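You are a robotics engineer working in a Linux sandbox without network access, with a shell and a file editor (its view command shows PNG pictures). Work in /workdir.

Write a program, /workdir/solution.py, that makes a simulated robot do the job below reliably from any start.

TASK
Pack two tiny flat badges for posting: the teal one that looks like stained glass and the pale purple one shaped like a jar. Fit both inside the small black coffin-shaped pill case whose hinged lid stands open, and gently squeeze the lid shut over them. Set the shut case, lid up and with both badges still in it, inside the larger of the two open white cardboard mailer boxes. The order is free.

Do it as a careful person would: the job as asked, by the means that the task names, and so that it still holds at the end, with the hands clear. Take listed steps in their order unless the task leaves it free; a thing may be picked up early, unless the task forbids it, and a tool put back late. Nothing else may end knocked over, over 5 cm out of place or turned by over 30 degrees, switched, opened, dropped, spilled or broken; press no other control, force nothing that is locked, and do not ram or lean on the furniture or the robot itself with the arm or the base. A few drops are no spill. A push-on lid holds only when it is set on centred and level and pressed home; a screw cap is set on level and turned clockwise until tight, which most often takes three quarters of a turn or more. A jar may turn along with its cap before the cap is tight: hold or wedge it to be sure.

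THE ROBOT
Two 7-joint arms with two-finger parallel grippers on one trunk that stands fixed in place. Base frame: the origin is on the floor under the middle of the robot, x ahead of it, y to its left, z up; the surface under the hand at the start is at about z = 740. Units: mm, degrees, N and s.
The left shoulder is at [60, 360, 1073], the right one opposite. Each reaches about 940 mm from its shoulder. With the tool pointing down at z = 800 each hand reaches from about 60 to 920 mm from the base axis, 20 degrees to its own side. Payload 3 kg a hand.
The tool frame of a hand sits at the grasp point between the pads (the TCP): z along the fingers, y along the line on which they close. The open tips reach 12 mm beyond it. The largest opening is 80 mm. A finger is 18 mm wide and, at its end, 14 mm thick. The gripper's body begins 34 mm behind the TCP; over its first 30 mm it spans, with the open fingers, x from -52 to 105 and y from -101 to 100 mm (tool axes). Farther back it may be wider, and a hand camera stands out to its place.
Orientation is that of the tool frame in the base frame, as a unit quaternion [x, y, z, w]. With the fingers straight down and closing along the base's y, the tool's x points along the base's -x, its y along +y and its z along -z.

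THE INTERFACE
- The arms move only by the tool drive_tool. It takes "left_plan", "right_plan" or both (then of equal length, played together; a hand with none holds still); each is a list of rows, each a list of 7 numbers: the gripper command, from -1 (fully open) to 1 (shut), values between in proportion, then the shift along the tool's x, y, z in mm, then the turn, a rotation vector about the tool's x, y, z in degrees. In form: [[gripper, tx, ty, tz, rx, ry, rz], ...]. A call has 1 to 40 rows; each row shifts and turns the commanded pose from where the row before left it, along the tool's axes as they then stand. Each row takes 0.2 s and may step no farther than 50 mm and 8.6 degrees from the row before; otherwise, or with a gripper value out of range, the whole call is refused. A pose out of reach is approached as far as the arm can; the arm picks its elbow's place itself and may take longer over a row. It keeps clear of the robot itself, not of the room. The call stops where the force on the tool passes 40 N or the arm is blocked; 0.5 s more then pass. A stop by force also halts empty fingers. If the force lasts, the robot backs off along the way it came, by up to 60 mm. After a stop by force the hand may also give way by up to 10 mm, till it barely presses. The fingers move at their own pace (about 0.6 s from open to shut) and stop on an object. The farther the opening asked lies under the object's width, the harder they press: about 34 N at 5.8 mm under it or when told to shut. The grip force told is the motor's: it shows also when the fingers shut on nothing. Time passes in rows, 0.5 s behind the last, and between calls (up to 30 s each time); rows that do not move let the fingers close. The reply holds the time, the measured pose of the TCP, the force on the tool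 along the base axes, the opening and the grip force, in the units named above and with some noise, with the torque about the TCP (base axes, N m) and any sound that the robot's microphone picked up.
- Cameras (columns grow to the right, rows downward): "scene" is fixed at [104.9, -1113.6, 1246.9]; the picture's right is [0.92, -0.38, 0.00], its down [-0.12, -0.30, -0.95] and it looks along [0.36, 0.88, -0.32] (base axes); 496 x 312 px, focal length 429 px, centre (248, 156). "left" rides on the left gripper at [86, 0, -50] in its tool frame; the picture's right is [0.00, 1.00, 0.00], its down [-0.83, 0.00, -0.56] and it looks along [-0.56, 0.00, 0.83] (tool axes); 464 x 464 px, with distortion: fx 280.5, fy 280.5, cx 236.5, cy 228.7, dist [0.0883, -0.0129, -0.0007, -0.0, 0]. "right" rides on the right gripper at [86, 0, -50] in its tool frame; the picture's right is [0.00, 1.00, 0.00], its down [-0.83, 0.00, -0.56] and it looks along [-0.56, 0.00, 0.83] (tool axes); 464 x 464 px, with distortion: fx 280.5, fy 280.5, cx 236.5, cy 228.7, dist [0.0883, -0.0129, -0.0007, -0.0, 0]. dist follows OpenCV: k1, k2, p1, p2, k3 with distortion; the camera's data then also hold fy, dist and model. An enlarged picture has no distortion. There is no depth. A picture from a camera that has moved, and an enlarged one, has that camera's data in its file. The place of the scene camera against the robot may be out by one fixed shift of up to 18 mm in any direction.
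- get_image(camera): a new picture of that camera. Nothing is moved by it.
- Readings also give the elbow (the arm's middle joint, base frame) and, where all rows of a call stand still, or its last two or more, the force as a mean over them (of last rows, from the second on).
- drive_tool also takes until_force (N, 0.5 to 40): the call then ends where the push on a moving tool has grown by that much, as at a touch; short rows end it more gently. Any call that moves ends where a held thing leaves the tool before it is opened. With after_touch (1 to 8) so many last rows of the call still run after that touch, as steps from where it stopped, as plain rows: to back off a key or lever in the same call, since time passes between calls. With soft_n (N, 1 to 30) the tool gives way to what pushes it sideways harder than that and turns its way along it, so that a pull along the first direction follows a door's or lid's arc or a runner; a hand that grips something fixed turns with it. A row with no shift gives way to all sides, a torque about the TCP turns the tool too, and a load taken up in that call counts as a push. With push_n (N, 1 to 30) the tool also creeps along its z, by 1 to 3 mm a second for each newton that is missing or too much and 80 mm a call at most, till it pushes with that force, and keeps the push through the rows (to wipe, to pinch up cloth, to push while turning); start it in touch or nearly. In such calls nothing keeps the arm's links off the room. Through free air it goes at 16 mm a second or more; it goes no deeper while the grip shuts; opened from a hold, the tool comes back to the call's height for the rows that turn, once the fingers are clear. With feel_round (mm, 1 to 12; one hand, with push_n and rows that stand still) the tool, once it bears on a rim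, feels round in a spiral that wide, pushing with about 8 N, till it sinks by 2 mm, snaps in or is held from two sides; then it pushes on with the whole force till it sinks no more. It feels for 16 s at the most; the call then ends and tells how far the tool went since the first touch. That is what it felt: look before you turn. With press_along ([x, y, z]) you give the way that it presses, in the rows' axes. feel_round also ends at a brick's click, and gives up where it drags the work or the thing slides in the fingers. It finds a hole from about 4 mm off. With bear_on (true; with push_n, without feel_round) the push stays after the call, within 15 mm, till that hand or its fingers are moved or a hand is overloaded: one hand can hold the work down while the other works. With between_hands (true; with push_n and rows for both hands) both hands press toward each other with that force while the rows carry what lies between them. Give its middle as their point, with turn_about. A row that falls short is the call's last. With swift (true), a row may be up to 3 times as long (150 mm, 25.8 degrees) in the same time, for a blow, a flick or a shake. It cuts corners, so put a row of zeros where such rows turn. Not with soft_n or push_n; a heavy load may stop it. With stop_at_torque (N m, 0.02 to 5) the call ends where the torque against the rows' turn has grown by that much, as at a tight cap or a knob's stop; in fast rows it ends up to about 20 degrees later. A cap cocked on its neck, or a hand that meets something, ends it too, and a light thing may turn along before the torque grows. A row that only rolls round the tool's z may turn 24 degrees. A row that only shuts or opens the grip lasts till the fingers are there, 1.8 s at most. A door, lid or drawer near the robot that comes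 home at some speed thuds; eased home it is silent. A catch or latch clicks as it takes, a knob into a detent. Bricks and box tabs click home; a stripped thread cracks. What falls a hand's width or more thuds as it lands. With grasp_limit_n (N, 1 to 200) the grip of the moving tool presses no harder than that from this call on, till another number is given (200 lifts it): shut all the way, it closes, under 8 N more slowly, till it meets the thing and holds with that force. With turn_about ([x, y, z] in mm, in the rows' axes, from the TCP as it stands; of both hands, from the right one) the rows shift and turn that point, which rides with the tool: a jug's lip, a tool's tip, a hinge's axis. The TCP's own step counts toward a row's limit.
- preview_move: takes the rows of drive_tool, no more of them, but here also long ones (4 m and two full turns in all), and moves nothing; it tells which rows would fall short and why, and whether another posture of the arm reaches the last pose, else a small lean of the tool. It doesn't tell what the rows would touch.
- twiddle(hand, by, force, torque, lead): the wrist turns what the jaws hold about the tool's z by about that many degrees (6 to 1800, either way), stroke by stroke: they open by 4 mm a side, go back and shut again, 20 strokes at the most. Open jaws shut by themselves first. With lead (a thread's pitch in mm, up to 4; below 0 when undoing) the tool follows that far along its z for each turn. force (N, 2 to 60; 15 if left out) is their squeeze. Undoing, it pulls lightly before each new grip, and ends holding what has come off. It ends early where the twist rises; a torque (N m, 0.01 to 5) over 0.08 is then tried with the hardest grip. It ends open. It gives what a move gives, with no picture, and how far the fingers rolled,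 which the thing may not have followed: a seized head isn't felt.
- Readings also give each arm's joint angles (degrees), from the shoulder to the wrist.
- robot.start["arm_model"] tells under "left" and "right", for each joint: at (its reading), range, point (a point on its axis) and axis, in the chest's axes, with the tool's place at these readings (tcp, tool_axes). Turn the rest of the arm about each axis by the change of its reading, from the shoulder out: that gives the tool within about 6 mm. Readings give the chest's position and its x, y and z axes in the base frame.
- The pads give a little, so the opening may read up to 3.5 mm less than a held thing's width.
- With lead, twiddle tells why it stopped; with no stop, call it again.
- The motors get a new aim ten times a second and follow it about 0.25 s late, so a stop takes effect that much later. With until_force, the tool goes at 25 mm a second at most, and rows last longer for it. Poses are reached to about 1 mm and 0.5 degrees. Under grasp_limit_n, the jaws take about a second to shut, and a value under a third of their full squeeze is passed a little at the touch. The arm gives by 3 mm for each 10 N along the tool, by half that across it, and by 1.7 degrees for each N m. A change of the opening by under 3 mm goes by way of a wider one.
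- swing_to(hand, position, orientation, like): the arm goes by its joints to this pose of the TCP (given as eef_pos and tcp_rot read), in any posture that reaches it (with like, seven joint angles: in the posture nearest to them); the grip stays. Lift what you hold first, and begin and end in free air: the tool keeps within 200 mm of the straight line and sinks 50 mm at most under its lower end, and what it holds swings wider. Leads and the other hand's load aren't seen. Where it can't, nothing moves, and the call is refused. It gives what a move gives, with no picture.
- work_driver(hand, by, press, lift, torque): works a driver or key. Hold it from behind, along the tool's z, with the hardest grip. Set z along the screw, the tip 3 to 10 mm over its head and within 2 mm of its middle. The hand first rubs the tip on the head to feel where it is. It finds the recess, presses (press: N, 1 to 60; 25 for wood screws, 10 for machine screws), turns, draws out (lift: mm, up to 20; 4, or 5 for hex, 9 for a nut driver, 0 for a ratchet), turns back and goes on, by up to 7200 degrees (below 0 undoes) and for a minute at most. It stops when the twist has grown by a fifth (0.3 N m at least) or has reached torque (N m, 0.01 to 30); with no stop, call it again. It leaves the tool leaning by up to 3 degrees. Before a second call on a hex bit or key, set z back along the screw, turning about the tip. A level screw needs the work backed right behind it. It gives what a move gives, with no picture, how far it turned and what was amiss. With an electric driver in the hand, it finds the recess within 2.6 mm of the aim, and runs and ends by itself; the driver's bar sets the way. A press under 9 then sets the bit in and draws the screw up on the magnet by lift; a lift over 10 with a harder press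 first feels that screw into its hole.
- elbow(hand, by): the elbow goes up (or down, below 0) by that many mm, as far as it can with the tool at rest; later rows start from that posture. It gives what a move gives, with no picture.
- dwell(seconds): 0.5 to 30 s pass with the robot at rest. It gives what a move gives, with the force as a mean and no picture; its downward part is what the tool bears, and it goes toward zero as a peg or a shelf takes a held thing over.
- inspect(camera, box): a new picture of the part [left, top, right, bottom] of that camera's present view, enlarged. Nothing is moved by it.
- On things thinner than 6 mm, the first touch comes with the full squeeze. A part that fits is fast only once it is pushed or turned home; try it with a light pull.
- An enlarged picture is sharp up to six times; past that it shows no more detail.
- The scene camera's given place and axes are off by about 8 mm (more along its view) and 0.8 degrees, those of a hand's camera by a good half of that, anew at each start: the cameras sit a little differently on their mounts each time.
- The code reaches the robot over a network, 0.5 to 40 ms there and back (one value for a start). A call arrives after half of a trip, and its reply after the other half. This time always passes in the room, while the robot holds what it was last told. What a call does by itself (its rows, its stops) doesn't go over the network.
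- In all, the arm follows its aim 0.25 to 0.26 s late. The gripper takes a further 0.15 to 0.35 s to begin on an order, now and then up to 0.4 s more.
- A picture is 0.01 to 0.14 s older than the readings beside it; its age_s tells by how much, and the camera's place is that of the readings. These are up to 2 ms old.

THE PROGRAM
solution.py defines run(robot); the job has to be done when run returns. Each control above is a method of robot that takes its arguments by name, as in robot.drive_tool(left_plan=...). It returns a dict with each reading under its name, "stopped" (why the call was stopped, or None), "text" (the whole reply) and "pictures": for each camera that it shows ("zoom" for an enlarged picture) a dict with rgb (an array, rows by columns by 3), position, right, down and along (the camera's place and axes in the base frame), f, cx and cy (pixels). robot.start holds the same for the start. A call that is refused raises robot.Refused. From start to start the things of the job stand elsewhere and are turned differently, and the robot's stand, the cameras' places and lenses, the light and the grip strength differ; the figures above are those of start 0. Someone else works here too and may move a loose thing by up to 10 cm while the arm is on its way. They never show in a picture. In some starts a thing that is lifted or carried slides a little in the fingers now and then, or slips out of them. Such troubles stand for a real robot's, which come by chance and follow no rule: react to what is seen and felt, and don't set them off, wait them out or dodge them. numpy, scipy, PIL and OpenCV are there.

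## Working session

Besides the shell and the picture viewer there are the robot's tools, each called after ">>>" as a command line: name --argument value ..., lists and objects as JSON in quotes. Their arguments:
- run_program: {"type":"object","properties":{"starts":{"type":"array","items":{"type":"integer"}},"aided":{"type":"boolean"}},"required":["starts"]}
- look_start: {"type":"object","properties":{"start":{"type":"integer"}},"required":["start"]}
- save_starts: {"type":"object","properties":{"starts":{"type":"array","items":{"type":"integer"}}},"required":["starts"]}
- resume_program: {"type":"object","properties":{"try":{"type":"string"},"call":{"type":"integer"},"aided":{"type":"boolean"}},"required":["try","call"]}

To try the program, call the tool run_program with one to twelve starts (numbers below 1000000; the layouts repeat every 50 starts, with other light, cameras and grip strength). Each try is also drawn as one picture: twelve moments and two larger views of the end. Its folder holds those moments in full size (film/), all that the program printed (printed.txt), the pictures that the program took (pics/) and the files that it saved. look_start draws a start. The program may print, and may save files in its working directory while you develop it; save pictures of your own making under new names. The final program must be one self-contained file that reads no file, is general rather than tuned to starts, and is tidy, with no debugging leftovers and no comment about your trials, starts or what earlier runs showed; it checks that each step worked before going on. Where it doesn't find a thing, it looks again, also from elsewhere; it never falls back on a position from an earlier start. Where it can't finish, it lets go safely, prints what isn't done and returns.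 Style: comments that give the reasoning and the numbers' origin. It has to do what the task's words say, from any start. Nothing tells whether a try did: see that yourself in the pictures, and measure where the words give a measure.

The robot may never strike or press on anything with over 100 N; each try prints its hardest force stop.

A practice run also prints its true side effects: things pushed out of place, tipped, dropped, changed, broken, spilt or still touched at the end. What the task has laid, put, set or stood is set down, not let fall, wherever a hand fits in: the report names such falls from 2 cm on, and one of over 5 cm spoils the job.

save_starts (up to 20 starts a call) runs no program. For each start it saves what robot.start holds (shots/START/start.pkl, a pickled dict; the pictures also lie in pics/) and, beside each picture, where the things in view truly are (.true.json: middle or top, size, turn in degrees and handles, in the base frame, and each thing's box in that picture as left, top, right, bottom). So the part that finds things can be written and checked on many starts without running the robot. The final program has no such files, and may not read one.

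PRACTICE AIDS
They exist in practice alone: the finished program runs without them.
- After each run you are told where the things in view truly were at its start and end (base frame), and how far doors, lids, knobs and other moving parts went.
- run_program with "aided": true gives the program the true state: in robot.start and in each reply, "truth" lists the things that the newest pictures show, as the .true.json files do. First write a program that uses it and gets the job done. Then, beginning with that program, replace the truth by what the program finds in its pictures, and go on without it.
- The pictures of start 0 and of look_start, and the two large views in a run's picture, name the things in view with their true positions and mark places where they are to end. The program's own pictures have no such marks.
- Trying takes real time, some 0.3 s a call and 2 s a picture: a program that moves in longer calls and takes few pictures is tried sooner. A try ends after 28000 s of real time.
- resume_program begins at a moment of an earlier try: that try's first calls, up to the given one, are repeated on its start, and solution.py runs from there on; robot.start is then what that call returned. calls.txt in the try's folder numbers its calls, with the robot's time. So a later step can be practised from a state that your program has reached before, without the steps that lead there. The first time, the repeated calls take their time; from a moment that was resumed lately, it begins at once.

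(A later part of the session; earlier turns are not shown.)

```bash
cd /workdir && cat src/f_job.py
```

```text
# ---------------------------------------------------------------- the job

CASE = "pill case"
SURVEY_SHIFTS = ((0, 0, 0), (-35, 40, 20), (-20, -40, -20))


class Job:
    """What is known of the things, and the steps that pack them."""

    def __init__(self, robot):
        self.left, self.right = Hand(robot, "left"), Hand(robot, "right")
        self.hands = [self.right, self.left]  # the right one first: the mailer is on its side
        self.room = self.case = self.box = None
        self.loose = {TEAL: None, JAR: None}  # the badges that are not in the case, and their spots
        self.shut = self.boxed = False
        self.lost_at = {}  # where each thing was last lost sight of
        self.missing = set()  # things to look round for there
        self.lost_at_case = set()  # badges that were last over the open case
        self.fallen = set()  # badges that may lie face down
        self.bumps = []  # patches of table where the fingers met something that the map does not show
        self.first_look = None  # the first survey's pictures, and the loose parts in them
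        self.first_room = None
        self.map_in_doubt = False
        self.surveys = 0  # since the last step that worked
        self.approach, self.failed = None, []  # the step's ways and tool yaw; those that went wrong

    # ------------------------------------------------------------ looking

    def survey(self):
        """Look the whole table over. If that does not help, the next survey does so from other spots."""
        shift = np.array(SURVEY_SHIFTS[self.surveys % len(SURVEY_SHIFTS)])
        self.surveys += 1
        for hand in self.hands:
            self.cross(hand, hand.rest)
        looks = {hand: hand.survey(shift * [1, hand.side, 1]) for hand in (self.left, self.right)}
        views = looks[self.left] + looks[self.right]
        case, score = find_case(views, 0 if self.shut else LID_OPEN)
        # Other black things get up to 0.64. The open case has to be there, so each time less will do.
        self.case = case if score > 0.68 - 0.05 * (self.surveys - 1) * (not self.shut) else None
        if self.case is None and self.shut and CASE in self.lost_at:
            self.case = find_tumbled(views, self.lost_at[CASE])
        for hand in looks if self.case is not None and not self.shut else ():
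            if len(close := nearest_views(looks[hand], case[:3], 4)) > 1:
                hand.level(close, case)
        for kind in self.loose:
            self.loose[kind] = self.seek_badge(kind, views)
        heights = HeightMap(views, self.loose_parts())
        self.room, self.map_in_doubt = Room(heights).beside(self.bumps), False
        if self.box is None:
            self.box = find_box(views, heights)
        for kind in [kind for kind, badge in self.loose.items() if badge is None]:
            if self.first_look and not shift.any():
                self.loose[kind] = find_fallen(*self.first_look, views, self.loose_parts(), heights)
            if self.loose[kind] is None and kind in self.lost_at_case:
                print(f"The {kind} shows nowhere else, so it lies in the case, hidden or face down.")
                del self.loose[kind]
        if self.first_look is None:
            self.first_look, self.first_room = (views, self.loose_parts()), self.room

    def seek_badge(self, kind, views, near=None):
        """A badge by its print, or else by its back: a dark spot near where it was lost, on table
        that was bare at first. The shaded corners at the feet of other things are not."""
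        badge = find_badge(views, kind, near)
        if badge is None and kind in self.lost_at:
            room = self.first_room.beside(self.loose_parts(but=kind))
            badge = find_badge(views, BACK, self.lost_at[kind],
                               lambda spot: room.around(np.r_[spot, TABLE][None]) > 7)
            self.fallen.add(kind)
        return badge

    def unknown(self):
        things = {CASE: self.case, "mailer": self.box, **self.loose}
        held = [hand.load.name for hand in self.hands if hand.load]
        return [name for name, spot in things.items() if spot is None and name not in held]

    def loose_parts(self, but=None):
        parts = [] if self.case is None or but == CASE else case_parts(self.case)
        return parts + [part for kind, badge in self.loose.items() if badge is not None and kind != but
                        for part in badge_parts(badge)]

    def room_for(self, name, floor=TABLE):
        return self.room.beside(self.loose_parts(but=name), floor)

    def spot(self, name):
        return self.case if name == CASE else self.loose[name]

    def note(self, name, spot):
        self.missing.discard(name)
        if name == CASE:
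            self.case = spot
        else:
            self.loose[name] = spot

    def lose(self, name, near):
        if name != CASE and self.case is not None and np.linalg.norm(near[:2] - self.case[:2]) < 30:
            self.lost_at_case.add(name)
        self.note(name, None)
        self.lost_at[name] = np.r_[near[:2], TABLE, near[3:5]]
        self.missing.add(name)

    def sight(self, name, views, near):
        """Where the pictures show a badge or the case, at or round near; else None."""
        if name == CASE:
            case, score = fit_case(views, near)
            if score < 0.8:  # the shut case fits nearly as well end for end, so the near fit has a lead
                case, score = max((case, score), find_case(views, near[4], near),
                                  key=lambda fit: fit[1] + 0.1 * (fit[0] is case and score > 0.54))
            return case if score > 0.54 else None
        if len(views) > 1:
            return self.seek_badge(name, views, near)
        badge, score = measure_badge(views[0], near, near[2])
        # One picture gives the turn of so round a thing to 10 degrees only.
        if abs(wrapped(badge[3] - near[3], 180)) < 25:
            badge[3] = near[3]
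        return badge if score > 0.6 else None

    def check_on(self, name, hand, spot):
        """Measure a thing from where the hand is now. Gives the picture."""
        view = hand.look()
        if name == CASE and spot[4] == LID_OPEN:
            hand.level([view], spot)
        self.note(name, self.sight(name, [view], spot))
        if self.spot(name) is None:
            self.lose(name, spot)
        return view

    def look_round(self, name):
        """Look for a thing from three sides round where it was."""
        self.missing.remove(name)
        near = self.lost_at[name]
        hand = max(self.hands, key=lambda hand: (bool(hand.load), hand.spare_reach(
            Pose(near[:3], hand.easy_yaw(near[:3])))))
        views, toward = [], bearing(hand.shoulder - near[:3])
        for side, away in ((-70, 70), (0, 110), (70, 70)):
            place = np.r_[near[:2], 1030] + away * heading(toward + side)
            self.go(hand, camera_at(place, toward + 180 + side, 12))
            views.append(hand.look())
        if name != CASE and self.case is not None and any(lies_in(self.case, name, view) for view in views):
            del self.loose[name]
        elif name == CASE and self.shut and any(holds_case(self.box, view) for view in views):
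            self.boxed = True
        else:
            self.note(name, self.sight(name, views, near))

    # ------------------------------------------------------------ moving

    def cross(self, hand, goal):
        """Up, across at the lowest height that leaves 15 mm of room all round, and down to goal."""
        goal = hand.unwound(goal)
        gap = hand.aim.gap if hand.load else goal.gap
        points = np.vstack([hand_points(round(gap))] + ([hand.load.shape] if hand.load else []))
        room = self.room and self.room_for(None)
        corners = [hand.aim, goal]
        if hand.load and hand.load.name != CASE:
            middle = hand.aim.mixed(goal, 0.5)
            corners.insert(1, replace(middle, tcp=np.r_[detour(room, hand.aim.tcp, goal.tcp), middle.tcp[2]]))
        for z in itertools.count(min(hand.aim.tcp[2], goal.tcp[2]), 15):
            route = [pose.at_height(max(z, pose.tcp[2])) for pose in corners]
            if not hand.reaches(*map(hand.unfolded, way_through(route))):  # a lean swings the wrist wide
                route[1:-1] = [route[0].upright(), route[-1].upright()]
            lowered = (pose.raised(-15).points(points) for pose in way_through(route))
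            if not room or all(room.around(body) >= 15 for body in lowered):
                break
        hand.drive(*route, step=30 if hand.load else 45)
        hand.drive(goal, step=25)

    def go(self, hand, goal):
        for other in self.hands:
            if other is not hand and np.linalg.norm(other.pose.tcp - other.rest.tcp) > 20:
                self.cross(other, other.rest)
        self.cross(hand, goal)

    def options(self, name, ways, spot, hands, margin):
        """Each (hand, way) that has room, the best first. One that went wrong before comes later:
        another yaw gives another view, with the glare and the shadows elsewhere."""
        def merit(option):
            score, _, way = option
            return score - 3 * sum(tried is ways and abs(wrapped(way.at(spot)[0].yaw - yaw)) < 30
                                   for tried, yaw in filter(None, self.failed))

        options = open_ways(ways, spot, hands, self.room_for(name, spot[2]), margin)
        return [option[1:] for option in sorted(options, key=merit, reverse=True)]

    def choose(self, name, ways, spot, hands):
        for hand, way in self.options(name, ways, spot, hands, 2.0):
            return hand, way
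        raise self.no_room(name)

    def no_room(self, name):
        """The map may show more than is there, so a new survey is to follow."""
        self.map_in_doubt = True
        return Stuck(f"no hand has room at the {name}")

    def home_in(self, name, hand, ways, way):
        """Come down over a thing. It is measured from where the camera sees it best, and just
        before the fingers get there a last look makes sure of it. Gives its spot and that look."""
        spot = self.spot(name)
        self.go(hand, way.at(spot)[0].raised(HOVER))
        self.approach = (ways, hand.aim.yaw)
        if spot[2] > TABLE:  # it does not stand out from its ground; the touch will tell
            hand.ease(way.poses[0].raised(LOW_HOVER).at(spot))
            return spot, hand.look()
        self.check_on(name, hand, spot)
        seen = self.spot(name)
        if seen is None or np.linalg.norm(seen[:2] - spot[:2]) > 5 or abs(wrapped(seen[3] - spot[3])) > 4:
            raise Stuck(f"the {name} is not where it was")
        hand.ease(way.at(seen)[0].raised(LOW_HOVER))
        view = hand.look()
        if name == CASE and case_shows([view], seen) < 0.42 or (
                name != CASE and measure_badge(view, seen, seen[2])[1] < 0.5):
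            self.lose(name, seen)
            raise Stuck(f"the {name} is no longer under the hand")
        return seen, view

    def rise(self, hand, by=HOVER):
        """Straight up, slowly at first, while the fingers are among things."""
        hand.drive(hand.aim.raised(25), step=8)
        hand.drive(hand.aim.raised(by - 25), step=20)

    # ------------------------------------------------------------ the steps

    def suits(self, case, margin):
        """Whether all that is left to do can be done with the case at this spot."""
        needs = [(LIFT_WAYS, [self.right])] + [(SQUEEZE_WAYS, self.hands)] * (not self.shut)
        if not all(is_open(ways, case, hands, self.room, margin) for ways, hands in needs):
            return False
        return all(self.packers(kind, case, margin) or self.cornered(kind, case) for kind in self.loose)

    def cornered(self, kind, case):
        """Whether a badge cannot be gripped wherever the case is, and the case at that spot
        does not hinder nudging it."""
        badge = self.loose[kind]
        if badge is None or is_open(BADGE_WAYS, badge, self.hands, self.room.beside([], badge[2]), 4):
            return False
        return (is_open(NUDGE_WAYS, badge, self.hands, self.room.beside(case_parts(case)), 4)
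                or not is_open(NUDGE_WAYS, badge, self.hands, self.room, 4))

    def packers(self, kind, case, margin=2.0):
        """The hands that can bring this badge into the case at that spot."""
        holders = [hand for hand in self.hands if hand.load and hand.load.name == kind]
        hands = [hand for hand in holders or self.hands if is_open(LAY_WAYS, case, [hand], self.room, margin)]
        if holders or not hands:
            return hands
        room = self.room.beside(case_parts(case), self.loose[kind][2])
        return [hand for hand in hands if is_open(BADGE_WAYS, self.loose[kind], [hand], room, min(margin, 4))]

    def in_the_open(self, badge):
        """Whether a badge at this spot is out of the case's way and easy to take."""
        return (self.case is None or np.linalg.norm(badge[:2] - self.case[:2]) > 110) and is_open(
            BADGE_WAYS, badge, [self.right], self.room.beside([], badge[2]), 12)

    def cramped(self):
        """Whether the case has to be moved before the work can go on."""
        if self.shut:
            return not is_open(LIFT_WAYS, self.case, self.hands, self.room, 2.0)
        return not self.suits(self.case, 5)

    def way_to_slide(self):
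        """How to slide the case to where there is room to work on it, or None. If the fingers cannot
        get in along the open tray, one finger first pulls it out of its corner; it may turn as it comes."""
        room = self.room_for(CASE)

        def steerable(spot, margin):
            return all(is_open(CAGE_WAYS, spot + [0, 0, 0, turned, 0], self.hands, room, margin)
                       for turned in (-20, 0, 20))

        if self.shut:
            means = [(PRESS_WAYS, [0], self.suits)]
        else:
            means = [(CAGE_WAYS, range(-120, 121, 12), self.suits)]
            if not is_open(CAGE_WAYS, self.case, self.hands, room, 12):
                means.append((HOOK_WAYS, [0], steerable))
        for (ways, turns, will_do), margin in itertools.product(means, (14, 9)):
            options = self.options(CASE, ways, self.case, self.hands, 3.0)[:12]
            if plan := plan_drag(self.case[:5], options, room, turns, lambda spot: will_do(spot, margin)):
                return ways, *plan
        return None

    def slide_case(self, ways, hand, way, track, lead):
        case, _ = self.home_in(CASE, hand, ways, way)
        entry = way.at(case)[0]
        if self.shut:
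            self.lose(CASE, case)  # if the fingers miss it, it has to be looked for
            hand.touch_down(entry, early=2 if case[2] == TABLE else 10)
            hand.rub(*[way.at(spot)[0] for spot in track])
        else:
            hand.ease(entry)
            hand.set_gap(way.poses[-1].gap)
            for spot in track:
                hand.ease(way.at(spot + lead)[-1])
                self.case = spot
            hand.set_gap(entry.gap)
        self.rise(hand)
        self.check_on(CASE, hand, track[-1])
        if self.case is not None and np.abs(placed(CASE_FOOT, self.case) - placed(CASE_FOOT, case)).max() < 4:
            raise Stuck("the case did not follow the fingers")

    def fetch_badge(self):
        """Take a badge that can go straight into the case, or else one that the other hand can
        put down in the open. Failing that, one has to be nudged out of its corner."""
        awkward = [kind for kind, badge in self.loose.items() if not self.in_the_open(badge)]
        choices = [(kind, self.packers(kind, self.case)) for kind in self.loose]
        for kind, hands in choices + [(kind, self.hands) for kind in awkward]:
            for hand, way in self.options(kind, BADGE_WAYS, self.loose[kind], hands, 3.0):
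                return self.pick_badge(kind, hand, way)
        if not awkward:
            raise self.no_room(CASE)
        return self.nudge_badge(awkward[0])

    def nudge_badge(self, kind):
        badge = self.loose[kind]
        packers = [hand for hand in self.hands if is_open(LAY_WAYS, self.case, [hand], self.room, 2.0)]
        options = self.options(kind, NUDGE_WAYS, badge, self.hands, 2.0)[:24]
        plan = plan_nudge(badge, options, self.room_for(kind), packers)
        if plan is None or badge[2] > TABLE:
            raise self.no_room(kind)
        hand, way, goal = plan
        pose = way.at(badge)[0]
        self.go(hand, pose.raised(LOW_HOVER))
        self.approach = (NUDGE_WAYS, hand.aim.yaw)
        self.lose(kind, badge)  # afterwards it is measured anew
        hand.touch_down(pose, early=2)
        if hand.pose.tcp[2] < pose.tcp[2] - 1.9:  # the bare table is 2.5 lower, the thinner badge 0.5
            raise Stuck(f"the {kind} is not under the fingertips")
        hand.rub(way.at(goal)[0])
        self.rise(hand)

    def pick_badge(self, kind, hand, way):
        direct = hand in self.packers(kind, self.case)
        badge, view = self.home_in(kind, hand, BADGE_WAYS, way)
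        self.lose(kind, badge)  # if the grip fails, it has to be looked for
        pose = way.at(badge)[0]
        hand.touch_down(pose, early=2 if badge[2] == TABLE else 6)
        # A wire or a ring is too thin for the map. Shutting would drag it along and miss the badge.
        if badge[2] == TABLE and hand.pose.tcp[2] > pose.tcp[2] + 1.8:
            prints = [pose.points(block(xs, ys, (TIP - 1, TIP + 3))) for xs, ys, _ in finger_ends(pose.gap)]
            self.bumps += prints
            self.room = self.room.beside(prints)
            raise Stuck(f"a finger came down on something beside the {kind}")
        # 10 N hold 3 g with ease. A badge is 19 to 24 mm between the pads, less their give.
        hand.grip(kind, way, badge, badge_parts(badge), view, 10, (13, 27))
        self.note(kind, None)
        self.lost_at_case.discard(kind)
        hand.load.unsure = not direct
        self.rise(hand, 40)
        if direct:
            self.badge_offset(hand, hand.look())

    def badge_offset(self, hand, view):
        """How far the held badge is off the pads' middle; with more than 4.5 mm it is taken anew."""
        kind, slid = hand.load.name, hand.load.slid(view)
        if slid is None and kind in self.fallen:  # its back is plain
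            return 0.0
        if slid is None or abs(slid) > 4.5:
            hand.load.unsure = True
            raise Stuck(f"the {kind} has slid in the fingers")
        return slid

    def lay_badge(self, hand):
        kind = hand.load.name
        _, way = self.choose(CASE, LAY_WAYS, self.case, [hand])
        case, view = self.home_in(CASE, hand, LAY_WAYS, way)
        slid = self.badge_offset(hand, view)
        # The badge and the fingers have 3.5 mm to spare each way, so they share the correction.
        pose = way.at(case)[0]
        pose = replace(pose, tcp=pose.tcp - pose.axes[:, 0] * slid / 2)
        hand.touch_down(pose, early=7)  # it may come to lie on the other badge
        hand.release()
        del self.loose[kind]
        self.rise(hand)
        view = self.check_on(CASE, hand, case)
        if self.case is not None and not lies_in(self.case, kind, view):
            self.lose(kind, case[:4])
            raise Stuck(f"the {kind} does not show in the case")

    def squeeze_lid(self):
        hand, way = self.choose(CASE, SQUEEZE_WAYS, self.case, self.hands)
        case, _ = self.home_in(CASE, hand, SQUEEZE_WAYS, way)
        side = np.sign(way.poses[0].roll)
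        hand.ease(way.at(case)[0])
        # The low finger stays put while the other closes in small steps; the catch takes near 36.
        for gap in (72, 65, 58, 52, 47, 42, 38, 34, 31, 28):
            pose = squeezing(side, gap).at(case)
            clicked = "click" in hand.drive(pose, pose, step=2, grasp_limit_n=12)["text"]
            if clicked:
                break
        hand.set_gap(hand.pose.gap + 10)
        self.rise(hand)
        self.check_on(CASE, hand, np.r_[case[:4], 0])
        if self.case is None:
            self.lost_at[CASE] = np.r_[case[:4], 0 if clicked else LID_OPEN]
        self.shut = clicked
        if not clicked:
            raise Stuck("the lid did not click")

    def lift_case(self):
        reachable = is_open(LIFT_WAYS, self.case, [self.right], self.room, 2.0)
        hand, way = self.choose(CASE, LIFT_WAYS, self.case, [self.right] if reachable else self.hands)
        case, view = self.home_in(CASE, hand, LIFT_WAYS, way)
        self.lose(CASE, case)  # if the grip fails, it has to be looked for
        hand.ease(way.at(case)[0])
        hand.grip(CASE, way, case[:5], case_parts(case), view, 20, (30, 46))  # it is 40.6 wide there
        self.note(CASE, None)
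        if case[2] > TABLE:  # the grip is a rough one, and what the case lay on springs back
            hand.load.unsure, self.room = True, self.first_room
        self.rise(hand, 40)

    def stow_case(self, hand):
        def best_pose(slid):
            options = list(stow_ways(self.box, hand.load, slid, hand))
            if not options:
                raise Stuck("the hand cannot bring the case into the mailer")
            return max(options, key=lambda option: option[0])[1].at(self.box)

        slid = 0.0
        self.go(hand, best_pose(slid).raised(125))
        for height in (125, 80):  # the case over the flaps, and between them
            hand.ease(best_pose(slid).raised(height))
            view = hand.look()
            box, support = fit_box([view], self.box)
            if support < 0.5 or np.linalg.norm(box[:2] - self.box[:2]) > 8:
                self.box = None
                raise Stuck("the mailer is not where it was")
            self.box, slid = box, hand.load.slid(view)
            if slid is None or abs(slid) > 10:
                hand.load.unsure = True
                raise Stuck("the case has slid in the fingers")
        pose = best_pose(slid)
        hand.ease(pose.raised(55))
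        hand.touch_down(pose, early=6)
        hand.release()
        self.rise(hand, 125)
        self.boxed = holds_case(self.box, hand.look())
        if not self.boxed:
            self.lose(CASE, np.r_[self.box, 0])

    def put_down(self, hand):
        """Set the load on free table, near where it was taken from."""
        load, room = hand.load, self.room_for(hand.load.name)

        def will_do(spot):
            if any(np.linalg.norm(spot[:2] - tried[:2]) < 40 for tried in load.spots_tried):
                return False
            if not is_open([load.way], spot, [hand], room, 9):
                return False
            if load.name == CASE:
                return room.around(placed(CASE_FOOT, spot)) > 10 and self.suits(spot, 9)
            return room.around(spot[None, :3]) > 40 and self.in_the_open(spot)

        spot = next(filter(will_do, spots_round(load.origin, 320, (0, -45, 45, 90), room, 30)), load.origin)
        load.spots_tried += (spot,)
        pose = load.way.at(spot)[0]
        self.go(hand, pose.raised(40))
        hand.touch_down(pose, early=20)
        hand.release()
        self.note(load.name, spot)
        self.rise(hand)
        self.check_on(load.name, hand, spot)

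    def can_deliver(self, hand):
        if self.unknown() or hand.load.unsure:
            return False
        if hand.load.name == CASE:
            return hand is self.right
        return hand in self.packers(hand.load.name, self.case)

    def next_step(self):
        holder = next((hand for hand in self.hands if hand.load), None)
        if self.missing:
            return self.look_round(min(self.missing))
        if holder and not self.can_deliver(holder):
            return self.put_down(holder)
        if not holder and (self.unknown() or self.map_in_doubt):
            return self.survey()
        if holder and holder.load.name == CASE:
            self.stow_case(holder)
        elif holder:
            self.lay_badge(holder)
        elif self.cramped() and (plan := self.way_to_slide()):
            self.slide_case(*plan)
        elif self.shut:
            self.lift_case()
        elif self.loose:
            self.fetch_badge()
        else:
            self.squeeze_lid()
        self.surveys = 0

    def finish(self):
        """Work until the case is in the mailer, or trying again no longer helps. After a setback
        the next step follows from what is known then."""
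        for _ in range(100):
            self.approach = None
            try:
                self.next_step()
            except Stuck as why:
                print(f"Setback: {why}.")
                self.failed.append(self.approach)
                if isinstance(why, Dropped):
                    self.lose(why.load.name, np.r_[why.where, why.load.origin[3:]])
            if self.boxed or len(self.failed) > 24 or self.surveys > len(SURVEY_SHIFTS):
                return

    def clear_hands(self):
        """Set down what is still held, and go back to rest; each hand has three tries."""
        for hand in self.hands:
            for _ in range(3):
                try:
                    if hand.load:
                        self.put_down(hand)
                    self.cross(hand, hand.rest)
                    break
                except Stuck as why:
                    print(f"Could not clear the {hand.name} hand: {why}.")


def run(robot):
    job = Job(robot)
    job.finish()
    job.clear_hands()
    undone = [] if job.boxed else [f"the {name} was not found" for name in job.unknown()]
    undone += [f"the {kind} is not in the case" for kind in job.loose]
    undone += ["the lid is not shut"] * (not job.shut) + ["the case is not in the mailer"] * (not job.boxed)
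    print("Not done: " + "; ".join(undone) + "." if undone else "Done.")
```

```bash
cd /workdir && cat src/d_plan.py
```

```text
# ---------------------------------------------------------------- poses and room

# From the arm's model: the last joint's axis lies 207 mm behind the TCP, the wrist 88 mm beside
# it, and the wrist stays between 205 and 719 mm from the shoulder. By swinging its elbow aside
# the arm can make do with 35 mm less, though not from every posture.
WRIST_BEHIND, WRIST_BESIDE, ARM_FOLDED, ARM_LENGTH, ELBOW_PLAY = 207.0, 88.0, 205.0, 719.0, 35.0
HOVER = 77.0  # this far above a grip, the camera's axis meets the thing
LOW_HOVER = 30.0  # the fingertips are still clear of the case's rim


@dataclass(frozen=True)
class Pose:
    """A pose of a hand: its TCP, the angles of pointing_down, and the fingers' opening."""

    tcp: np.ndarray
    yaw: float = 0.0
    pitch: float = 0.0
    roll: float = 0.0
    gap: float = 80.0

    @classmethod
    def of(cls, tcp, axes, gap):
        yaw, pitch, roll = Rotation.from_matrix(axes @ np.diag([-1, 1, -1])).as_euler("ZYX", degrees=True)
        return cls(np.array(tcp, float), yaw, pitch, -roll, gap)

    @cached_property
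    def axes(self):
        return pointing_down(self.yaw, self.pitch, self.roll)

    def points(self, tool_points):
        return tool_points @ self.axes.T + self.tcp

    def at(self, spot):
        """This pose, which is given in a thing's own frame, when the thing stands at spot."""
        if len(spot) > 5:
            return Pose.of(placed(self.tcp, spot), axes_at(spot) @ self.axes, self.gap)
        return replace(self, tcp=placed(self.tcp, spot), yaw=self.yaw + spot[3])

    def raised(self, by):
        return replace(self, tcp=self.tcp + by * UP)

    def at_height(self, z):
        return self.raised(z - self.tcp[2])

    def upright(self):
        """The pose with the fingers straight down and the wrist where it is."""
        return Pose(self.tcp - WRIST_BEHIND * self.axes[:, 2] * [1, 1, 0], self.yaw, gap=self.gap)

    def mixed(self, other, share):
        """The pose that share of the way to other, with other's opening."""
        return Pose(*[(1 - share) * getattr(self, key) + share * getattr(other, key)
                      for key in ("tcp", "yaw", "pitch", "roll")], other.gap)

    def steps(self, goal, length):
        """Poses on the straight way to goal, at most length and 8 degrees (a row's limit) apart."""
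        swing = sum(abs(getattr(goal, key) - getattr(self, key)) for key in ("yaw", "pitch", "roll"))
        count = max(1, int(np.ceil(max(np.linalg.norm(goal.tcp - self.tcp) / length, swing / 8))))
        return [self.mixed(goal, (k + 1) / count) for k in range(count)]


def way_through(poses):
    return [pose for a, b in zip(poses, poses[1:]) for pose in a.steps(b, 15)]


def camera_at(place, yaw, pitch):
    return Pose(place - pointing_down(yaw, pitch) @ CAMERA_AT, yaw, pitch)


def filled(ranges):
    """Points all through a block, 8 mm apart across and 18 along the fingers."""
    return block(*[np.linspace(a, b, int(np.ceil(abs(b - a) / pitch)) + 1)
                   for (a, b), pitch in zip(ranges, (8, 8, 18))])


@lru_cache(maxsize=None)
def hand_points(gap):
    return np.vstack([filled(ranges) for ranges in hand_blocks(gap)])


def distance_to(part):
    """A function that tells how far points are from a convex part; it errs on the near side."""
    faces = np.unique(ConvexHull(part).equations.round(4), axis=0)
    return lambda points: (points @ faces[:, :3].T + faces[:, 3]).max(axis=1)


class Room:
    """How much room there is beside the things of the height map, and round some loose parts."""

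    def __init__(self, heights):
        self.grid, self.levels, self.solids, self.floor = heights.grid, heights.levels, [], TABLE
        # The map is good to 3 mm in height.
        self.free = np.array([self.inside(heights.top <= z - 3) for z in self.levels]
                             + [np.full(self.grid.shape, 100)], np.uint8)
        self.table, self.low = self.inside(heights.bare), self.inside(heights.top < TABLE + 30)
        self.free[0] = self.table

    def inside(self, mask):
        return np.minimum(cv2.distanceTransform(mask.astype(np.uint8), cv2.DIST_L2, 5) * self.grid.cell, 100)

    def beside(self, parts, floor=TABLE):
        """This room with those parts in it, for work on a surface at the height floor."""
        room = copy.copy(self)
        room.solids, room.floor = self.solids + [distance_to(part) for part in parts], floor
        return room

    def around(self, points):
        # The map cannot tell what is under 7 mm high from print or shadow. Only what comes
        # right down to the table has to keep off all of that.
        level = np.searchsorted(self.levels, np.maximum(points[:, 2], self.floor + 11)) - 1
        level[points[:, 2] > self.levels[-1] + 6] = -1
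        level[points[:, 2] < TABLE + 2.8] = 0
        rows, columns = np.clip(np.rint(self.grid.index(points)).astype(int), 0,
                                np.array(self.grid.shape) - 1).T
        room = float(self.free[level, rows, columns].min())
        return min([room] + [solid(points).min() for solid in self.solids if room > 0])

    def clearance(self, *poses):
        return min(self.around(pose.points(hand_points(round(pose.gap)))) for pose in poses)


# ---------------------------------------------------------------- ways to do each step


@dataclass(frozen=True)
class Way:
    """The poses that a step takes, in the frame of the thing handled, and points on the lines
    of sight that it needs. The drawback counts against the way's room, in mm."""

    drawback: float
    poses: tuple
    sight: np.ndarray = None

    def at(self, spot):
        return [pose.at(spot) for pose in self.poses]


def tip_at(point, yaw, pitch=0.0, roll=0.0, gap=80.0, across=0.0):
    """The pose with the fingertips at point: their middle, or the spot so far across from it."""
    return Pose(point - pointing_down(yaw, pitch, roll) @ [0, across, TIP], yaw, pitch, roll, gap)


def standing(point, yaw, pitch, gap):
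    """The pose with the fingertips over point and their lower edge on its level."""
    return tip_at(point + 8.8 * abs(np.sin(np.radians(pitch))) * UP, yaw, pitch, gap=gap)


def badge_ways():
    """Square across its width a badge holds; gripped askew, it can shoot out of the fingers.
    A slight lean lifts the camera or the motor over a tall neighbour."""
    rim = np.array([13 * heading(angle) + 5 * UP for angle in range(0, 360, 45)])
    for yaw, askew, pitch, gap in itertools.product((0, 180), (0, -15, 15), (0, -5, 5), (38, 29)):
        pose = standing(np.zeros(3), yaw + askew, pitch, gap)
        sight = np.linspace(rim, pose.raised(LOW_HOVER).points(CAMERA_AT), 16).reshape(-1, 3)
        yield Way(abs(askew) / 5 + abs(pitch) / 2 + (38 - gap) / 3, (pose,), sight)


def nudge_ways():
    """The shut fingers on top of a badge. Held flat, they may overlap it by a third only;
    leaning far, to get under an overhang, they must have their lower edge on it."""
    stands = [*itertools.product((0, -4, 4), (0, -6, 6, -11, 11)), *itertools.product((-15, -28), (8, 2))]
    for yaw, (pitch, off) in itertools.product(range(0, 360, 15), stands):
        yield Way(abs(pitch) / 2 + abs(off), (standing(off * heading(yaw) + 2.5 * UP, yaw, pitch, 0),))


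def squeezing(side, gap, out=0.0):
    """The hand astride the open case and rolled by 25 degrees: the low finger backs the front
    wall 8 mm above the table, the high one folds the lid over and ends on top of it."""
    return tip_at(np.array([20.0, 15.0, 8.0]) + out * heading(5), 5 - 90 * side, 0, 25 * side, gap,
                  side * gap / 2)


def hook_ways():
    """One finger of the open hand in the widest part of the tray, where it fits at any yaw.
    The gripper's body then reaches only 54 mm beyond it."""
    tray, lid = map(distance_to, case_parts((0, 0, 0, 0, LID_OPEN)))
    for yaw, side, roll, pitch in itertools.product(range(0, 360, 15), (1, -1), (0, 12), (0, -15)):
        pose = tip_at(np.array([-1.0, 10.0, 9.0]), yaw, pitch, side * roll, 80, side * (40 + PAD / 2))
        other_finger = pose.points(filled(finger_ends(80)[0 if side > 0 else 1]))
        if lid(pose.points(hand_points(80))).min() > 4 and tray(other_finger).min() > 10:
            yield Way(roll / 4 - pitch / 4, (pose,))


BADGE_WAYS, NUDGE_WAYS = list(badge_ways()), list(nudge_ways())
# The fingers close along the case, where they have room to let go; from the front the camera sees in.
LAY_WAYS = [Way(drawback, (tip_at(np.array([-0.2, 6.0, CASE_FLOOR]), yaw, gap=26),))
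            for drawback, yaw in ((0, 178), (4, -2))]
# Coming down 4.5 mm out, the fingertips pass the front rim and the lid's edge with 3.5 to spare.
SQUEEZE_WAYS = [Way(0, (squeezing(side, 80, 4.5), squeezing(side, 56), squeezing(side, 32)))
                for side in (1, -1)]
# One pad lies flat on the front wall of the leg, the other meets the back shoulder right opposite.
LIFT_WAYS = [Way(0, (tip_at(np.array([-2.1, 5.1, 10.0]), yaw, gap=58),)) for yaw in (81, -99)]
# Inside the tray the fingers would jam at an opening of 52. At 44 they have 4 mm of play at each
# narrow end, and steer it. Their tips stay 9.5 mm up, clear of two badges.
CAGE_WAYS = [Way(drawback, (tip_at(np.array([-0.7, 3.0, 9.5]), yaw, gap=6),
                            tip_at(np.array([0.6, 1.0, 9.5]), yaw, gap=44)))
             for drawback, yaw in ((0, 180), (2, 0))]
HOOK_WAYS = list(hook_ways())
# The shut fingers on the middle of the shut lid: the pads hold it better than the table does.
PRESS_WAYS = [Way(0, (tip_at(np.array([-1.0, 4.0, CASE_TOP]), yaw, gap=0),)) for yaw in range(0, 360, 15)]


def open_ways(ways, spot, hands, room, margin=5.0):
    """Each (score, hand, way) that can be done with that margin when the thing is at spot."""
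    for way in ways:
        poses = way.at(spot)
        able = [hand for hand in hands if hand.reaches(*poses, spare=5 + margin)]
        if not able or (clearance := room.clearance(*poses)) < margin:
            continue
        if way.sight is None or room.around(placed(way.sight, spot)) >= min(margin, 6):
            # The first 6 mm of room count threefold, and more than 16 make a way no better.
            score = min(clearance, 16) + 2 * min(clearance, 6) - way.drawback
            yield from ((score, hand, way) for hand in able)


def is_open(*arguments):
    return next(open_ways(*arguments), None) is not None


def spots_round(spot, reach, turns, room, spare):
    """Spots on the table with spare mm of it bare all round, the nearest first; a degree of turn
    counts as half a mm."""
    steps = np.arange(-reach, reach + 1, 8.0)
    moves = block(steps, steps, turns)
    moves = moves[room.grid.read(room.table, spot[:2] + moves[:, :2]) > spare]
    for dx, dy, dyaw in moves[np.argsort(np.hypot(*moves.T[:2]) + np.abs(moves[:, 2]) / 2)]:
        yield np.r_[spot[0] + dx, spot[1] + dy, TABLE, spot[3] + dyaw, spot[4:]]


def along(outline, pace):
    """Points all along a closed outline."""
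    ends = zip(outline, np.roll(outline, -1, axis=0))
    return np.vstack([np.linspace(a, b, int(np.linalg.norm(b - a) / pace) + 2) for a, b in ends])


CASE_FOOT = along(prism(CASE_OUTLINE, 0, 0)[:6], 6.0)


def stow_ways(box, load, slid, hand):
    """Each (score, pose in the box's frame) that sets the held case into the box.

    The gripper's body is longer than the box, so it comes to rest across the rim, with the case
    1 cm over the floor. Camera and motor then have to fit between the two flaps.
    """
    ends = [distance_to(plate) for plate in box_ends()]
    points = np.vstack([hand_points(46), load.shape + [slid, 0, 0]])
    for yaw, pitch, shift in itertools.product((0, 180), (0, 3, 6, 9), range(-32, 33, 2)):
        pose = Pose(np.array([shift, 0.0, 0.0]), yaw, pitch, gap=46)
        pose = pose.raised(BOX_DEPTH - pose.points(block((-21, 21), [0], [-34]))[:, 2].min())
        spare = min(hand.spare_reach(pose.at(box).raised(up)) for up in (0, 150))
        if spare > 2 and (room := min(end(pose.points(points)).min() for end in ends)) > 0:
            yield room + min(spare, 12) / 3 - pitch / 5, pose


def play(pose, direction):
    """How far the fingertips that stand in the tray at pose go in a direction before they meet its
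    wall; both are given in the case's frame."""
    walls = ConvexHull(CASE_CAVITY).equations
    tips = pose.points(np.vstack([block(xs, ys, [TIP]) for xs, ys, _ in finger_ends(pose.gap)]))
    gaps = -(tips[tips[:, 2] < CASE_RIM, :2] @ walls[:, :2].T + walls[:, 2])
    closing = np.maximum(walls[:, :2] @ direction[:2], 1e-6)
    return min((gaps[(gaps > 0).all(axis=1)] / closing).ravel(), default=0.0)


def plan_drag(case, options, room, turns, will_do):
    """How to slide the case over bare table to the nearest spot that will do, by one of the options
    (hand, way): that option, the spots on the way and how far the hand leads them; or None."""
    lid = along(case_parts((0, 0, 0, 0, case[4]))[1][:6], 12.0)
    # Where it stands the map may show less room than the 4 mm asked for on the way.
    foot_room = min(room.around(placed(CASE_FOOT, case)), 4)
    lid_room = min(room.around(placed(lid, case)), 4)
    for goal in spots_round(case, 176, turns, room, 26) if options else ():
        futile = np.linalg.norm((goal - case)[:4] * [1, 1, 0, 0.5]) < 15  # lost in the case's own turning
        if futile or room.around(placed(CASE_FOOT, goal)) < 8 or not will_do(goal):
            continue
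        course = bearing(goal - case)
        for via in ((case + goal) / 2, np.r_[goal[:3], case[3:]]):
            track = np.vstack([np.linspace(case, via, 12), np.linspace(via, goal, 12)])
            if all(room.around(placed(CASE_FOOT, spot)) >= foot_room
                   and room.around(placed(lid, spot)) >= lid_room for spot in track):
                for hand, way in options:
                    lead = np.r_[heading(course), 0, 0] * play(way.poses[-1], heading(course - goal[3]))
                    poses = [way.poses[-1].at(spot) for spot in (case + lead / 2, *track + lead)]
                    if hand.reaches(*poses) and room.clearance(*poses) >= 4:
                        return hand, way, (via, goal), lead
    return None


def plan_nudge(badge, options, room, packers):
    """The stroke, by one of the options (hand, way), that leaves a badge easiest to take, and best
    by one of the packers: that option and the goal, or None. A badge lags behind the fingertips
    by a tenth of the way, so that it would be left behind by strokes much over 30 mm."""
    hands = {hand for hand, _ in options} | set(packers)

    def worth(goal):
        grips = open_ways(BADGE_WAYS, goal, hands, room, 6)
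        scores = [score + 10 * (hand in packers) for score, hand, _ in grips]
        # Where one stroke is not enough, it should gain room and turn the badge square to the hand.
        askew = min(abs(wrapped(way.at(badge)[0].yaw - goal[3], 180)) for _, way in options)
        return (max(scores, default=0) + room.around(goal[None, :3]) / 5 - askew / 10
                - abs(goal[3] - badge[3]) / 30)

    least = min(room.around(badge[None, :3]), 10)
    goals = spots_round(badge, 24, (0, -12, 12, -25, 25, -40, 40, -60, 60), room, 14) if options else ()
    for goal in sorted(goals, key=worth, reverse=True):
        track = np.linspace(badge, goal, 8)
        for hand, way in options if room.around(track[:, :3]) >= least and np.any(goal != badge) else ():
            poses = [way.at(spot)[0] for spot in track]
            if hand.reaches(*poses) and all(room.clearance(pose) >= 2 for pose in poses[::-1]):
                return hand, way, goal
    return None


def detour(room, start, end):
    """A corner for the way from start to end that keeps a load over low ground, where it can be
    picked up again if it slips: each mm over tall things counts tenfold."""
    def cost(via):
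        legs = [np.linspace(a, b, 25) for a, b in ((start[:2], via), (via, end[:2]))]
        return sum(np.linalg.norm(leg[-1] - leg[0]) * (1 + 9 * np.mean(room.grid.read(room.low, leg) < 30))
                   for leg in legs)

    across = (end - start)[1::-1] * [1, -1]
    shares = itertools.product((0.5, 0.2, 0.35, 0.65, 0.8), np.arange(-0.5, 0.51, 0.05))
    return min((start[:2] + ahead * (end - start)[:2] + aside * across for ahead, aside in shares), key=cost)
```

```bash
cd /workdir && cat dev/lg.sh; sh dev/lg.sh 035_start361 | grep -v level | cut -c1-220 | tail -50; echo ------; cat dev/trace.py
```

```text
# compact log: sh dev/lg.sh RUN [from] [to]
grep -v "^ *[0-9]* \[.*stops so far: [0-9]*, the hardest at [0-9]* N$" /workdir/runs/$1/log.txt | sed 's/array//g; s/np.float64//g; s/  */ /g; s/\.0\b//g; s/, False)/)/; s/stops so far: [0-9]*, the hardest at [0-9]* N//' | cut -c1-170 | sed -n "${2:-1},${3:-400}p"
#0 survey
 [609.1 83.4 740. 342.4 115. ] {'teal badge': ([ 310.1, -339.1, 740. , 56.5]), 'jar badge': ([ 338.1, -182.6, 740. , -5.8])} [ 700.6 -210.5 760.8 47.7]
 drag None
 drag None
 drag ('right', 150, 0, 0, 80, ([569.1, 75.4, 740. , 342.4, 115. ]), ([-7.3, -1.5]))
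#48 slide_case right
 51 sight pill case [609. 82.7 740. 342.3 115. ] 0.93 ([610, 83, 748], -11, 0, 115)
 !! the pill case is no longer under the hand
#53 look_round pill case
 64 sight pill case [520.7 73.6 740. 326.8 115. ] 0.95 ([522, 73, 748], -27, 0, 115)
#64 pick_badge jar badge right
 69 sight jar badge [ 336.3 -182.2 740. -5.8] ([338, -182, 741], -177, 0)
 way 0 0 38
 73 [336.8, -182.7, 752.4] 38.2 stopped in row 12 (rig..touch
 grip [ 336.7 -182.7 752.4] 15.8
 slid 1
#77 lay_badge right
 way right 178 0 0 26 18
 80 sight pill case [520.8 72.7 740. 326.7 115. ] 0.87 ([522, 73, 748], -27, 0, 115)
 slid 1
 84 [523, 78.2, 755.3] 15.8 stopped in row 29 (rig..touch
 88 sight pill case [521. 72.7 740. 326.7 115. ] 0.89 ([522, 73, 748], -27, 0, 115)
 lies_in True ([522, 79, 744], -16, 0)
#88 nudge_badge teal badge
 nudge ('right', 120, -4, 2, ([ 334.1, -339.1, 740. , -3.5]))
 92 [310.6, -338.7, 755.9] 0.3 stopped in row 12 (rig..touch
#95 look_round teal badge
 98 [346.4, -55, 1003.4] 79.9 left hand out of reach, approached as far as the arm can: row 16 (row 16: the arm would meet the other arm; short by 42 mm and 7 degrees)
 !! the left hand did not get to [ 307. -341. 963.]
#98 survey
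 113 [654.1, 71, 1011.2] 79.9 left hand out of reach, approached as far as the arm can: row 3 (row 3: joint 1 at its end (1 is at the shoulder); short by 3 mm and 0 degre
 !! the left hand did not get to [ 682. 47. 1016.]
#113 survey
 132 [678.1, 71.1, 1027.6] 79.9 left hand out of reach, approached as far as the arm can: row 6 (row 6: joint 1 at its end (1 is at the shoulder); short by 16 mm and 4 de
 !! the left hand did not get to [ 686. 57. 1028.]
#132 survey
 147 [624.4, 35.4, 994.9] 79.9 left hand out of reach, approached as far as the arm can: row 3 (row 3: joint 1 at its end (1 is at the shoulder); short by 19 mm and 3 deg
 !! the left hand did not get to [662. 7. 996.]
#147 survey
 162 [651.5, 69, 1015.3] 79.9 left hand out of reach, approached as far as the arm can: row 3 (row 3: joint 1 at its end (1 is at the shoulder); short by 4 mm and 1 degre
 !! the left hand did not get to [ 682. 47. 1016.]
------


# ======== development trace (not part of the program)
import pickle as _pk, time as _tm
np.set_printoptions(suppress=True,precision=1,linewidth=220)
_T={}; _N=[0]
def _log(*a):
    with open('log.txt','a') as f: print(*a,file=f)
class _Spy:
    def __init__(s,r): s.r=r; s.start=r.start; s.Refused=r.Refused
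    def __getattr__(s,n):
        f=getattr(s.r,n)
        def g(**k):
            r=f(**k); _N[0]+=1
            for e in (r.get('truth') or []): _T[e['name']]=e
            if n=='drive_tool':
                h='left' if 'left_plan' in k else 'right'; ex=[l for l in r['text'].split('\n') if not l.startswith(("left_","right_","chest","time","stops so","left joints","right joints"))]
                ex=[l[:22]+'..touch' if 'as much as was asked' in l else l for l in ex]
                with open('moves.txt','a') as o: print(_N[0],r['time_s'],h[0],len(k[h+'_plan']),r[h+'_eef_pos'],r[h+'_finger_gap'],r[h+'_grasp_force'],r[h+'_ft_force'],*ex,file=o)
                if ex: _log('     ',_N[0],r[h+'_eef_pos'],r[h+'_finger_gap'],*ex)
            return r
        return g
def _tr(name):
    e=_T.get({CASE:'hinged pill case',TEAL:'stained glass badge',JAR:'skull jar badge'}[name])
    return e and (e['centre'],e['yaw'],e.get('tilt'),name==CASE and _T.get('pill case lid',{}).get('now')) or ''
def _wrap(cls,n,after=None,before=True):
    f=getattr(cls,n) if cls else globals()[n]
    def g(*a,**k):
        if before: _log(f'#{_N[0]}',n,*[getattr(x,'name',x) for x in a[1:] if isinstance(x,(str,Hand))])
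        try: r=f(*a,**k)
        except Stuck as e:
            if before: _log('   !!',e)
            raise
        if after: after(r,*a,**k)
        return r
    setattr(cls,n,g) if cls else globals().__setitem__(n,g)
def _save(tag,*x): _pk.dump(x,open(f'{_N[0]:03d}_{tag}.pkl','wb'))
def _slim(v):
    d=dict(v.__dict__); d.pop('grey'); d['mount']=d['mount'].copy(); return d
for _n in 'look_round slide_case nudge_badge pick_badge lay_badge squeeze_lid lift_case stow_case put_down'.split(): _wrap(Job,_n)
_wrap(None,'holds_case',lambda r,b,v:(_log('   in box',r,_tr(CASE)),_save('inbox',_slim(v),b)),False)
_wrap(Job,'survey',lambda r,j:_log('  ',j.case,j.loose,j.box))
def _sg(r,j,name,views,near):
    _log(f'   {_N[0]} sight',name,r,'' if r is None or name!=CASE else round(fit_case(views,r,(1.5,))[1],2),_tr(name)); _save('sight',name,[_slim(v) for v in views],near,r,_tr(name))
_wrap(Job,'sight',_sg,False)
_wrap(Job,'choose',lambda r,j,name,ways,spot,*a:_log('   way',r[0].name,r[1].poses[0].yaw,r[1].poses[0].pitch,r[1].poses[0].roll,r[1].poses[0].gap,round(j.room_for(name,spot[2]).clearance(*r[1].at(spot)))),False)
_wrap(None,'plan_drag',lambda r,*a:_log('   drag',r and (r[0].name,r[1].poses[0].yaw,r[1].poses[0].pitch,r[1].poses[0].roll,r[1].poses[0].gap,r[2][-1],r[3][:2])),False)
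_wrap(None,'plan_nudge',lambda r,*a:_log('   nudge',r and (r[0].name,r[1].poses[0].yaw,r[1].poses[0].pitch,r[1].drawback,r[2])),False)
_wrap(Job,'home_in',lambda r,j,name,h,ways,w:ways is BADGE_WAYS and _log('   way',w.poses[0].yaw,w.poses[0].pitch,w.poses[0].gap),False)
_wrap(None,'lies_in',lambda r,*a:_log('   lies_in',r,_tr(a[1])),False)
_wrap(None,'fit_box',lambda r,v,*a:len(v)==1 and (_log(f'   {_N[0]} box',r),_save('box',_slim(v[0]),a[0])),False)
_wrap(Load,'slid',lambda r,l,v:(_log('   slid',r),_save('slid2',_slim(l.picture),_slim(v),l.shape,l.grip.tcp,l.grip.axes)),False)
_wrap(Hand,'grip',lambda r,h,*a:_log('   grip',h.pose.tcp,h.pose.gap),False)
_wrap(None,'find_tumbled',lambda r,*a:_log('   tumbled',r,_tr(CASE)),False)
_wrap(None,'find_fallen',lambda r,*a:_log('   fallen',r),False)
_wrap(Hand,'level',lambda r,h,v,c:_log('   level',h.name,h.levellings,h.mount[:3]),False)
_hm=HeightMap.__init__
def _h(s,views,loose):
    _hm(s,views,loose); _save('map',s.top,s.bare); _save('survey',[_slim(v) for v in views],loose)
HeightMap.__init__=_h
_run=run
def run(robot): _run(_Spy(robot))
```

```bash
cd /workdir && sh dev/lg.sh 035_start358 | grep -v level | cut -c1-220 | tail -60; ls runs/035_start358 | head -30; cat dev/off.py; cat dev/ed.py
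```

```text
 way 0 0 38
 108 [487.9, -360.4, 752.1] 38.1 stopped in row 14 (rig..touch
 grip [ 487.9 -360.5 752.1] 18.3
 slid 0.5
#112 lay_badge right
 way right 178 0 0 26 25
 115 sight pill case [614.4 190. 740. -21.2 115. ] 0.93 ([617, 189, 748], -15, 0, 115)
 slid 0.5
 119 [616.8, 195.2, 755.5] 18.3 stopped in row 24 (rig..touch
 123 sight pill case [616.2 193.7 740. -21.2 115. ] 0.91 ([618, 193, 748], -15, 0, 115)
 lies_in True ([617, 198, 744], 160, 0)
#123 nudge_badge jar badge
 nudge ('right', 150, 0, 0, ([453.2, 9.6, 740. , 68.9]))
 127 [427.8, 34.5, 754.4] 0.2 stopped in row 12 (rig..touch
#130 look_round jar badge
 lies_in False ([453, 10, 741], 93, 0)
 lies_in False ([453, 10, 741], 93, 0)
 lies_in False ([453, 10, 741], 93, 0)
 141 sight jar badge [452. 10.8 740. 80.1] ([453, 10, 741], 93, 0)
#141 pick_badge jar badge right
 146 sight jar badge [452.8 8.4 740. 80.1] ([453, 10, 741], 93, 0)
 way 0 -5 38
 150 [452.9, 8.1, 753] 38.2 stopped in row 13 (rig..touch
 grip [453. 8. 753.1] 16.1
 slid 0.5
#154 lay_badge right
 way right 178 0 0 26 26
 157 sight pill case [616.5 193.5 740. -21.3 115. ] 0.94 ([618, 193, 748], -15, 0, 115)
 slid 1.5
 161 [618.1, 199.4, 758.2] 16.1 stopped in row 17 (rig..touch
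 165 sight pill case [616.3 193.6 740. -21.2 115. ] 0.95 ([618, 193, 748], -15, 0, 115)
 lies_in True ([617, 200, 747], 176, 0)
#165 squeeze_lid
 way left -85 0 25 80 21
 170 sight pill case [616.9 192.9 740. -21.2 115. ] 0.88 ([618, 193, 748], -15, 0, 115)
 175 [617, 205.6, 771.7] 67 stopped in row 4 (left hand): the held thing left the tool; the commanded pose is now the measured one
 181 [631.3, 202.9, 766] 34 heard: click
 185 sight pill case [615. 191. 740. -19.9 0. ] 0.76 ([616, 191, 748], -14, 0, -0)
#185 lift_case
 way right 81 0 0 58 34
 190 sight pill case [614.8 192.1 740. -20.3 0. ] 0.81 ([616, 191, 748], -14, 0, -0)
 grip [613.2 196.5 761.6] 40.3
#### drop ('pill case', -94.47960677528062, 123.6910433528702, 887, -52.415132027823105, 0)
#201 look_round pill case
 in box False ([679, 40, 779], -133, 90, 0.1)
 in box False ([679, 40, 779], -133, 90, 0.1)
 in box False ([679, 40, 779], -133, 90, 0.1)
 212 sight pill case None ([679, 40, 779], -133, 90, 0.1)
#212 survey
 tumbled None ([679, 40, 779], -133, 90, 0.1)
 None {} [ 800.5 -108.7 760.1 47.7]
#260 survey
 tumbled None ([679, 40, 779], -133, 90, 0.1)
 None {} [ 800.5 -108.7 760.1 47.7]
#308 survey
 tumbled None ([679, 40, 779], -133, 90, 0.1)
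 None {} [ 800.5 -108.7 760.1 47.7]
#356 survey
 365 [415.2, -38.1, 1024.2] 80.2 left hand out of reach, approached as far as the arm can: row 5 (row 5: the arm would meet the other arm; short by 19 mm and 3 degrees)
 !! the left hand did not get to [ 409. -55. 1023.]
048_map.pkl
048_survey.pkl
051_sight.pkl
062_sight.pkl
065_sight.pkl
073_sight.pkl
078_sight.pkl
088_sight.pkl
091_sight.pkl
101_sight.pkl
104_sight.pkl
112_slid2.pkl
115_sight.pkl
117_slid2.pkl
123_sight.pkl
141_sight.pkl
146_sight.pkl
154_slid2.pkl
157_sight.pkl
159_slid2.pkl
165_sight.pkl
170_sight.pkl
185_sight.pkl
190_sight.pkl
212_inbox.pkl
212_sight.pkl
260_map.pkl
260_survey.pkl
308_map.pkl
308_survey.pkl
import sys,pickle,time,glob,os,warnings,types
warnings.simplefilter('ignore')
exec(''.join(open(f).read() for f in sorted(glob.glob('/workdir/src/*.py'))))
np.set_printoptions(suppress=True,precision=2,linewidth=200)
CT=np.array([[0,1,0],[-.8265,0,-.5629],[-.5629,0,.8265]]).T
def mk(r,mount=np.zeros(6),gap=80):
    p=list(r['pictures'].values())[0]
    R=Rotation.from_matrix(np.column_stack([p['right'],p['down'],p['along']])@CT.T).as_matrix()
    return View(p,mount,np.ones(3),p['position']-R@CAMERA_AT,R,gap)
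def views(run):
    d=pickle.load(open(f'/workdir/runs/{run}/survey.pkl','rb')); V=[]
    for h in ('left','right'):
        v=[mk(r) for r in d[h]]; d[h+'mount']=calibrate(v); V+=v
    return V,d
def tr(d,name):
    for r in d['left']+d['right']:
        for e in r['truth']:
            if e['name']==name: return e
def hands():
    r=types.SimpleNamespace(start=pickle.load(open('/workdir/shots/3/start.pkl','rb')))
    return Hand(r,'left'),Hand(r,'right')
def col(a,lo,hi):
    m=np.isnan(a); o=cv2.applyColorMap(np.clip(np.nan_to_num((a-lo)/(hi-lo))*255,0,255).astype(np.uint8),cv2.COLORMAP_TURBO)[...,::-1].copy(); o[m]=0; return o
def mapim(m):
    im=col(m.top,735,880); im[m.bare]=90; return im[::-1,::-1]
def show(rows,k=1,f='/workdir/tmp/m.png'):
    im=np.vstack([np.hstack([np.clip(i,0,255).astype(np.uint8) for i in r]) for r in rows])
    cv2.imwrite(f,cv2.resize(im,None,fx=k,fy=k,interpolation=cv2.INTER_NEAREST if k>=1 else cv2.INTER_AREA)[...,::-1])
def draw(v,parts,common=False,im=None,c=(255,255,0)):
    im=v.rgb.copy() if im is None else im
    mix,n=outline_of(v,parts,common)
    for u in v.project(mix@np.vstack(parts)):
        if 0<=u[0]<im.shape[1]-1 and 0<=u[1]<im.shape[0]-1: im[int(round(u[1])),int(round(u[0]))]=c
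    return im
def fat(d):
    v=View.__new__(View); v.__dict__.update(d); v.grey=v.rgb.mean(axis=2,dtype=np.float32)
    if 'mount' not in d: v.mount=np.r_[v.told_axes.T@(d['place']-v.told_place),0,0,0]
    return v
def ld(f): return pickle.load(open(f,'rb'))
def sub(f,a,b):
    s=open(f).read(); assert s.count(a)==1,(f,s.count(a),a); open(f,'w').write(s.replace(a,b))
def cut(f,a,b,new):
    s=open(f).read(); i=s.index(a); j=s.index(b,i) if b else len(s); open(f,'w').write(s[:i]+new+s[j:])
A,B,C,D,E,F=['/workdir/src/'+n+'.py' for n in ('a_view','b_map','c_find','d_plan','e_hand','f_job')]
```

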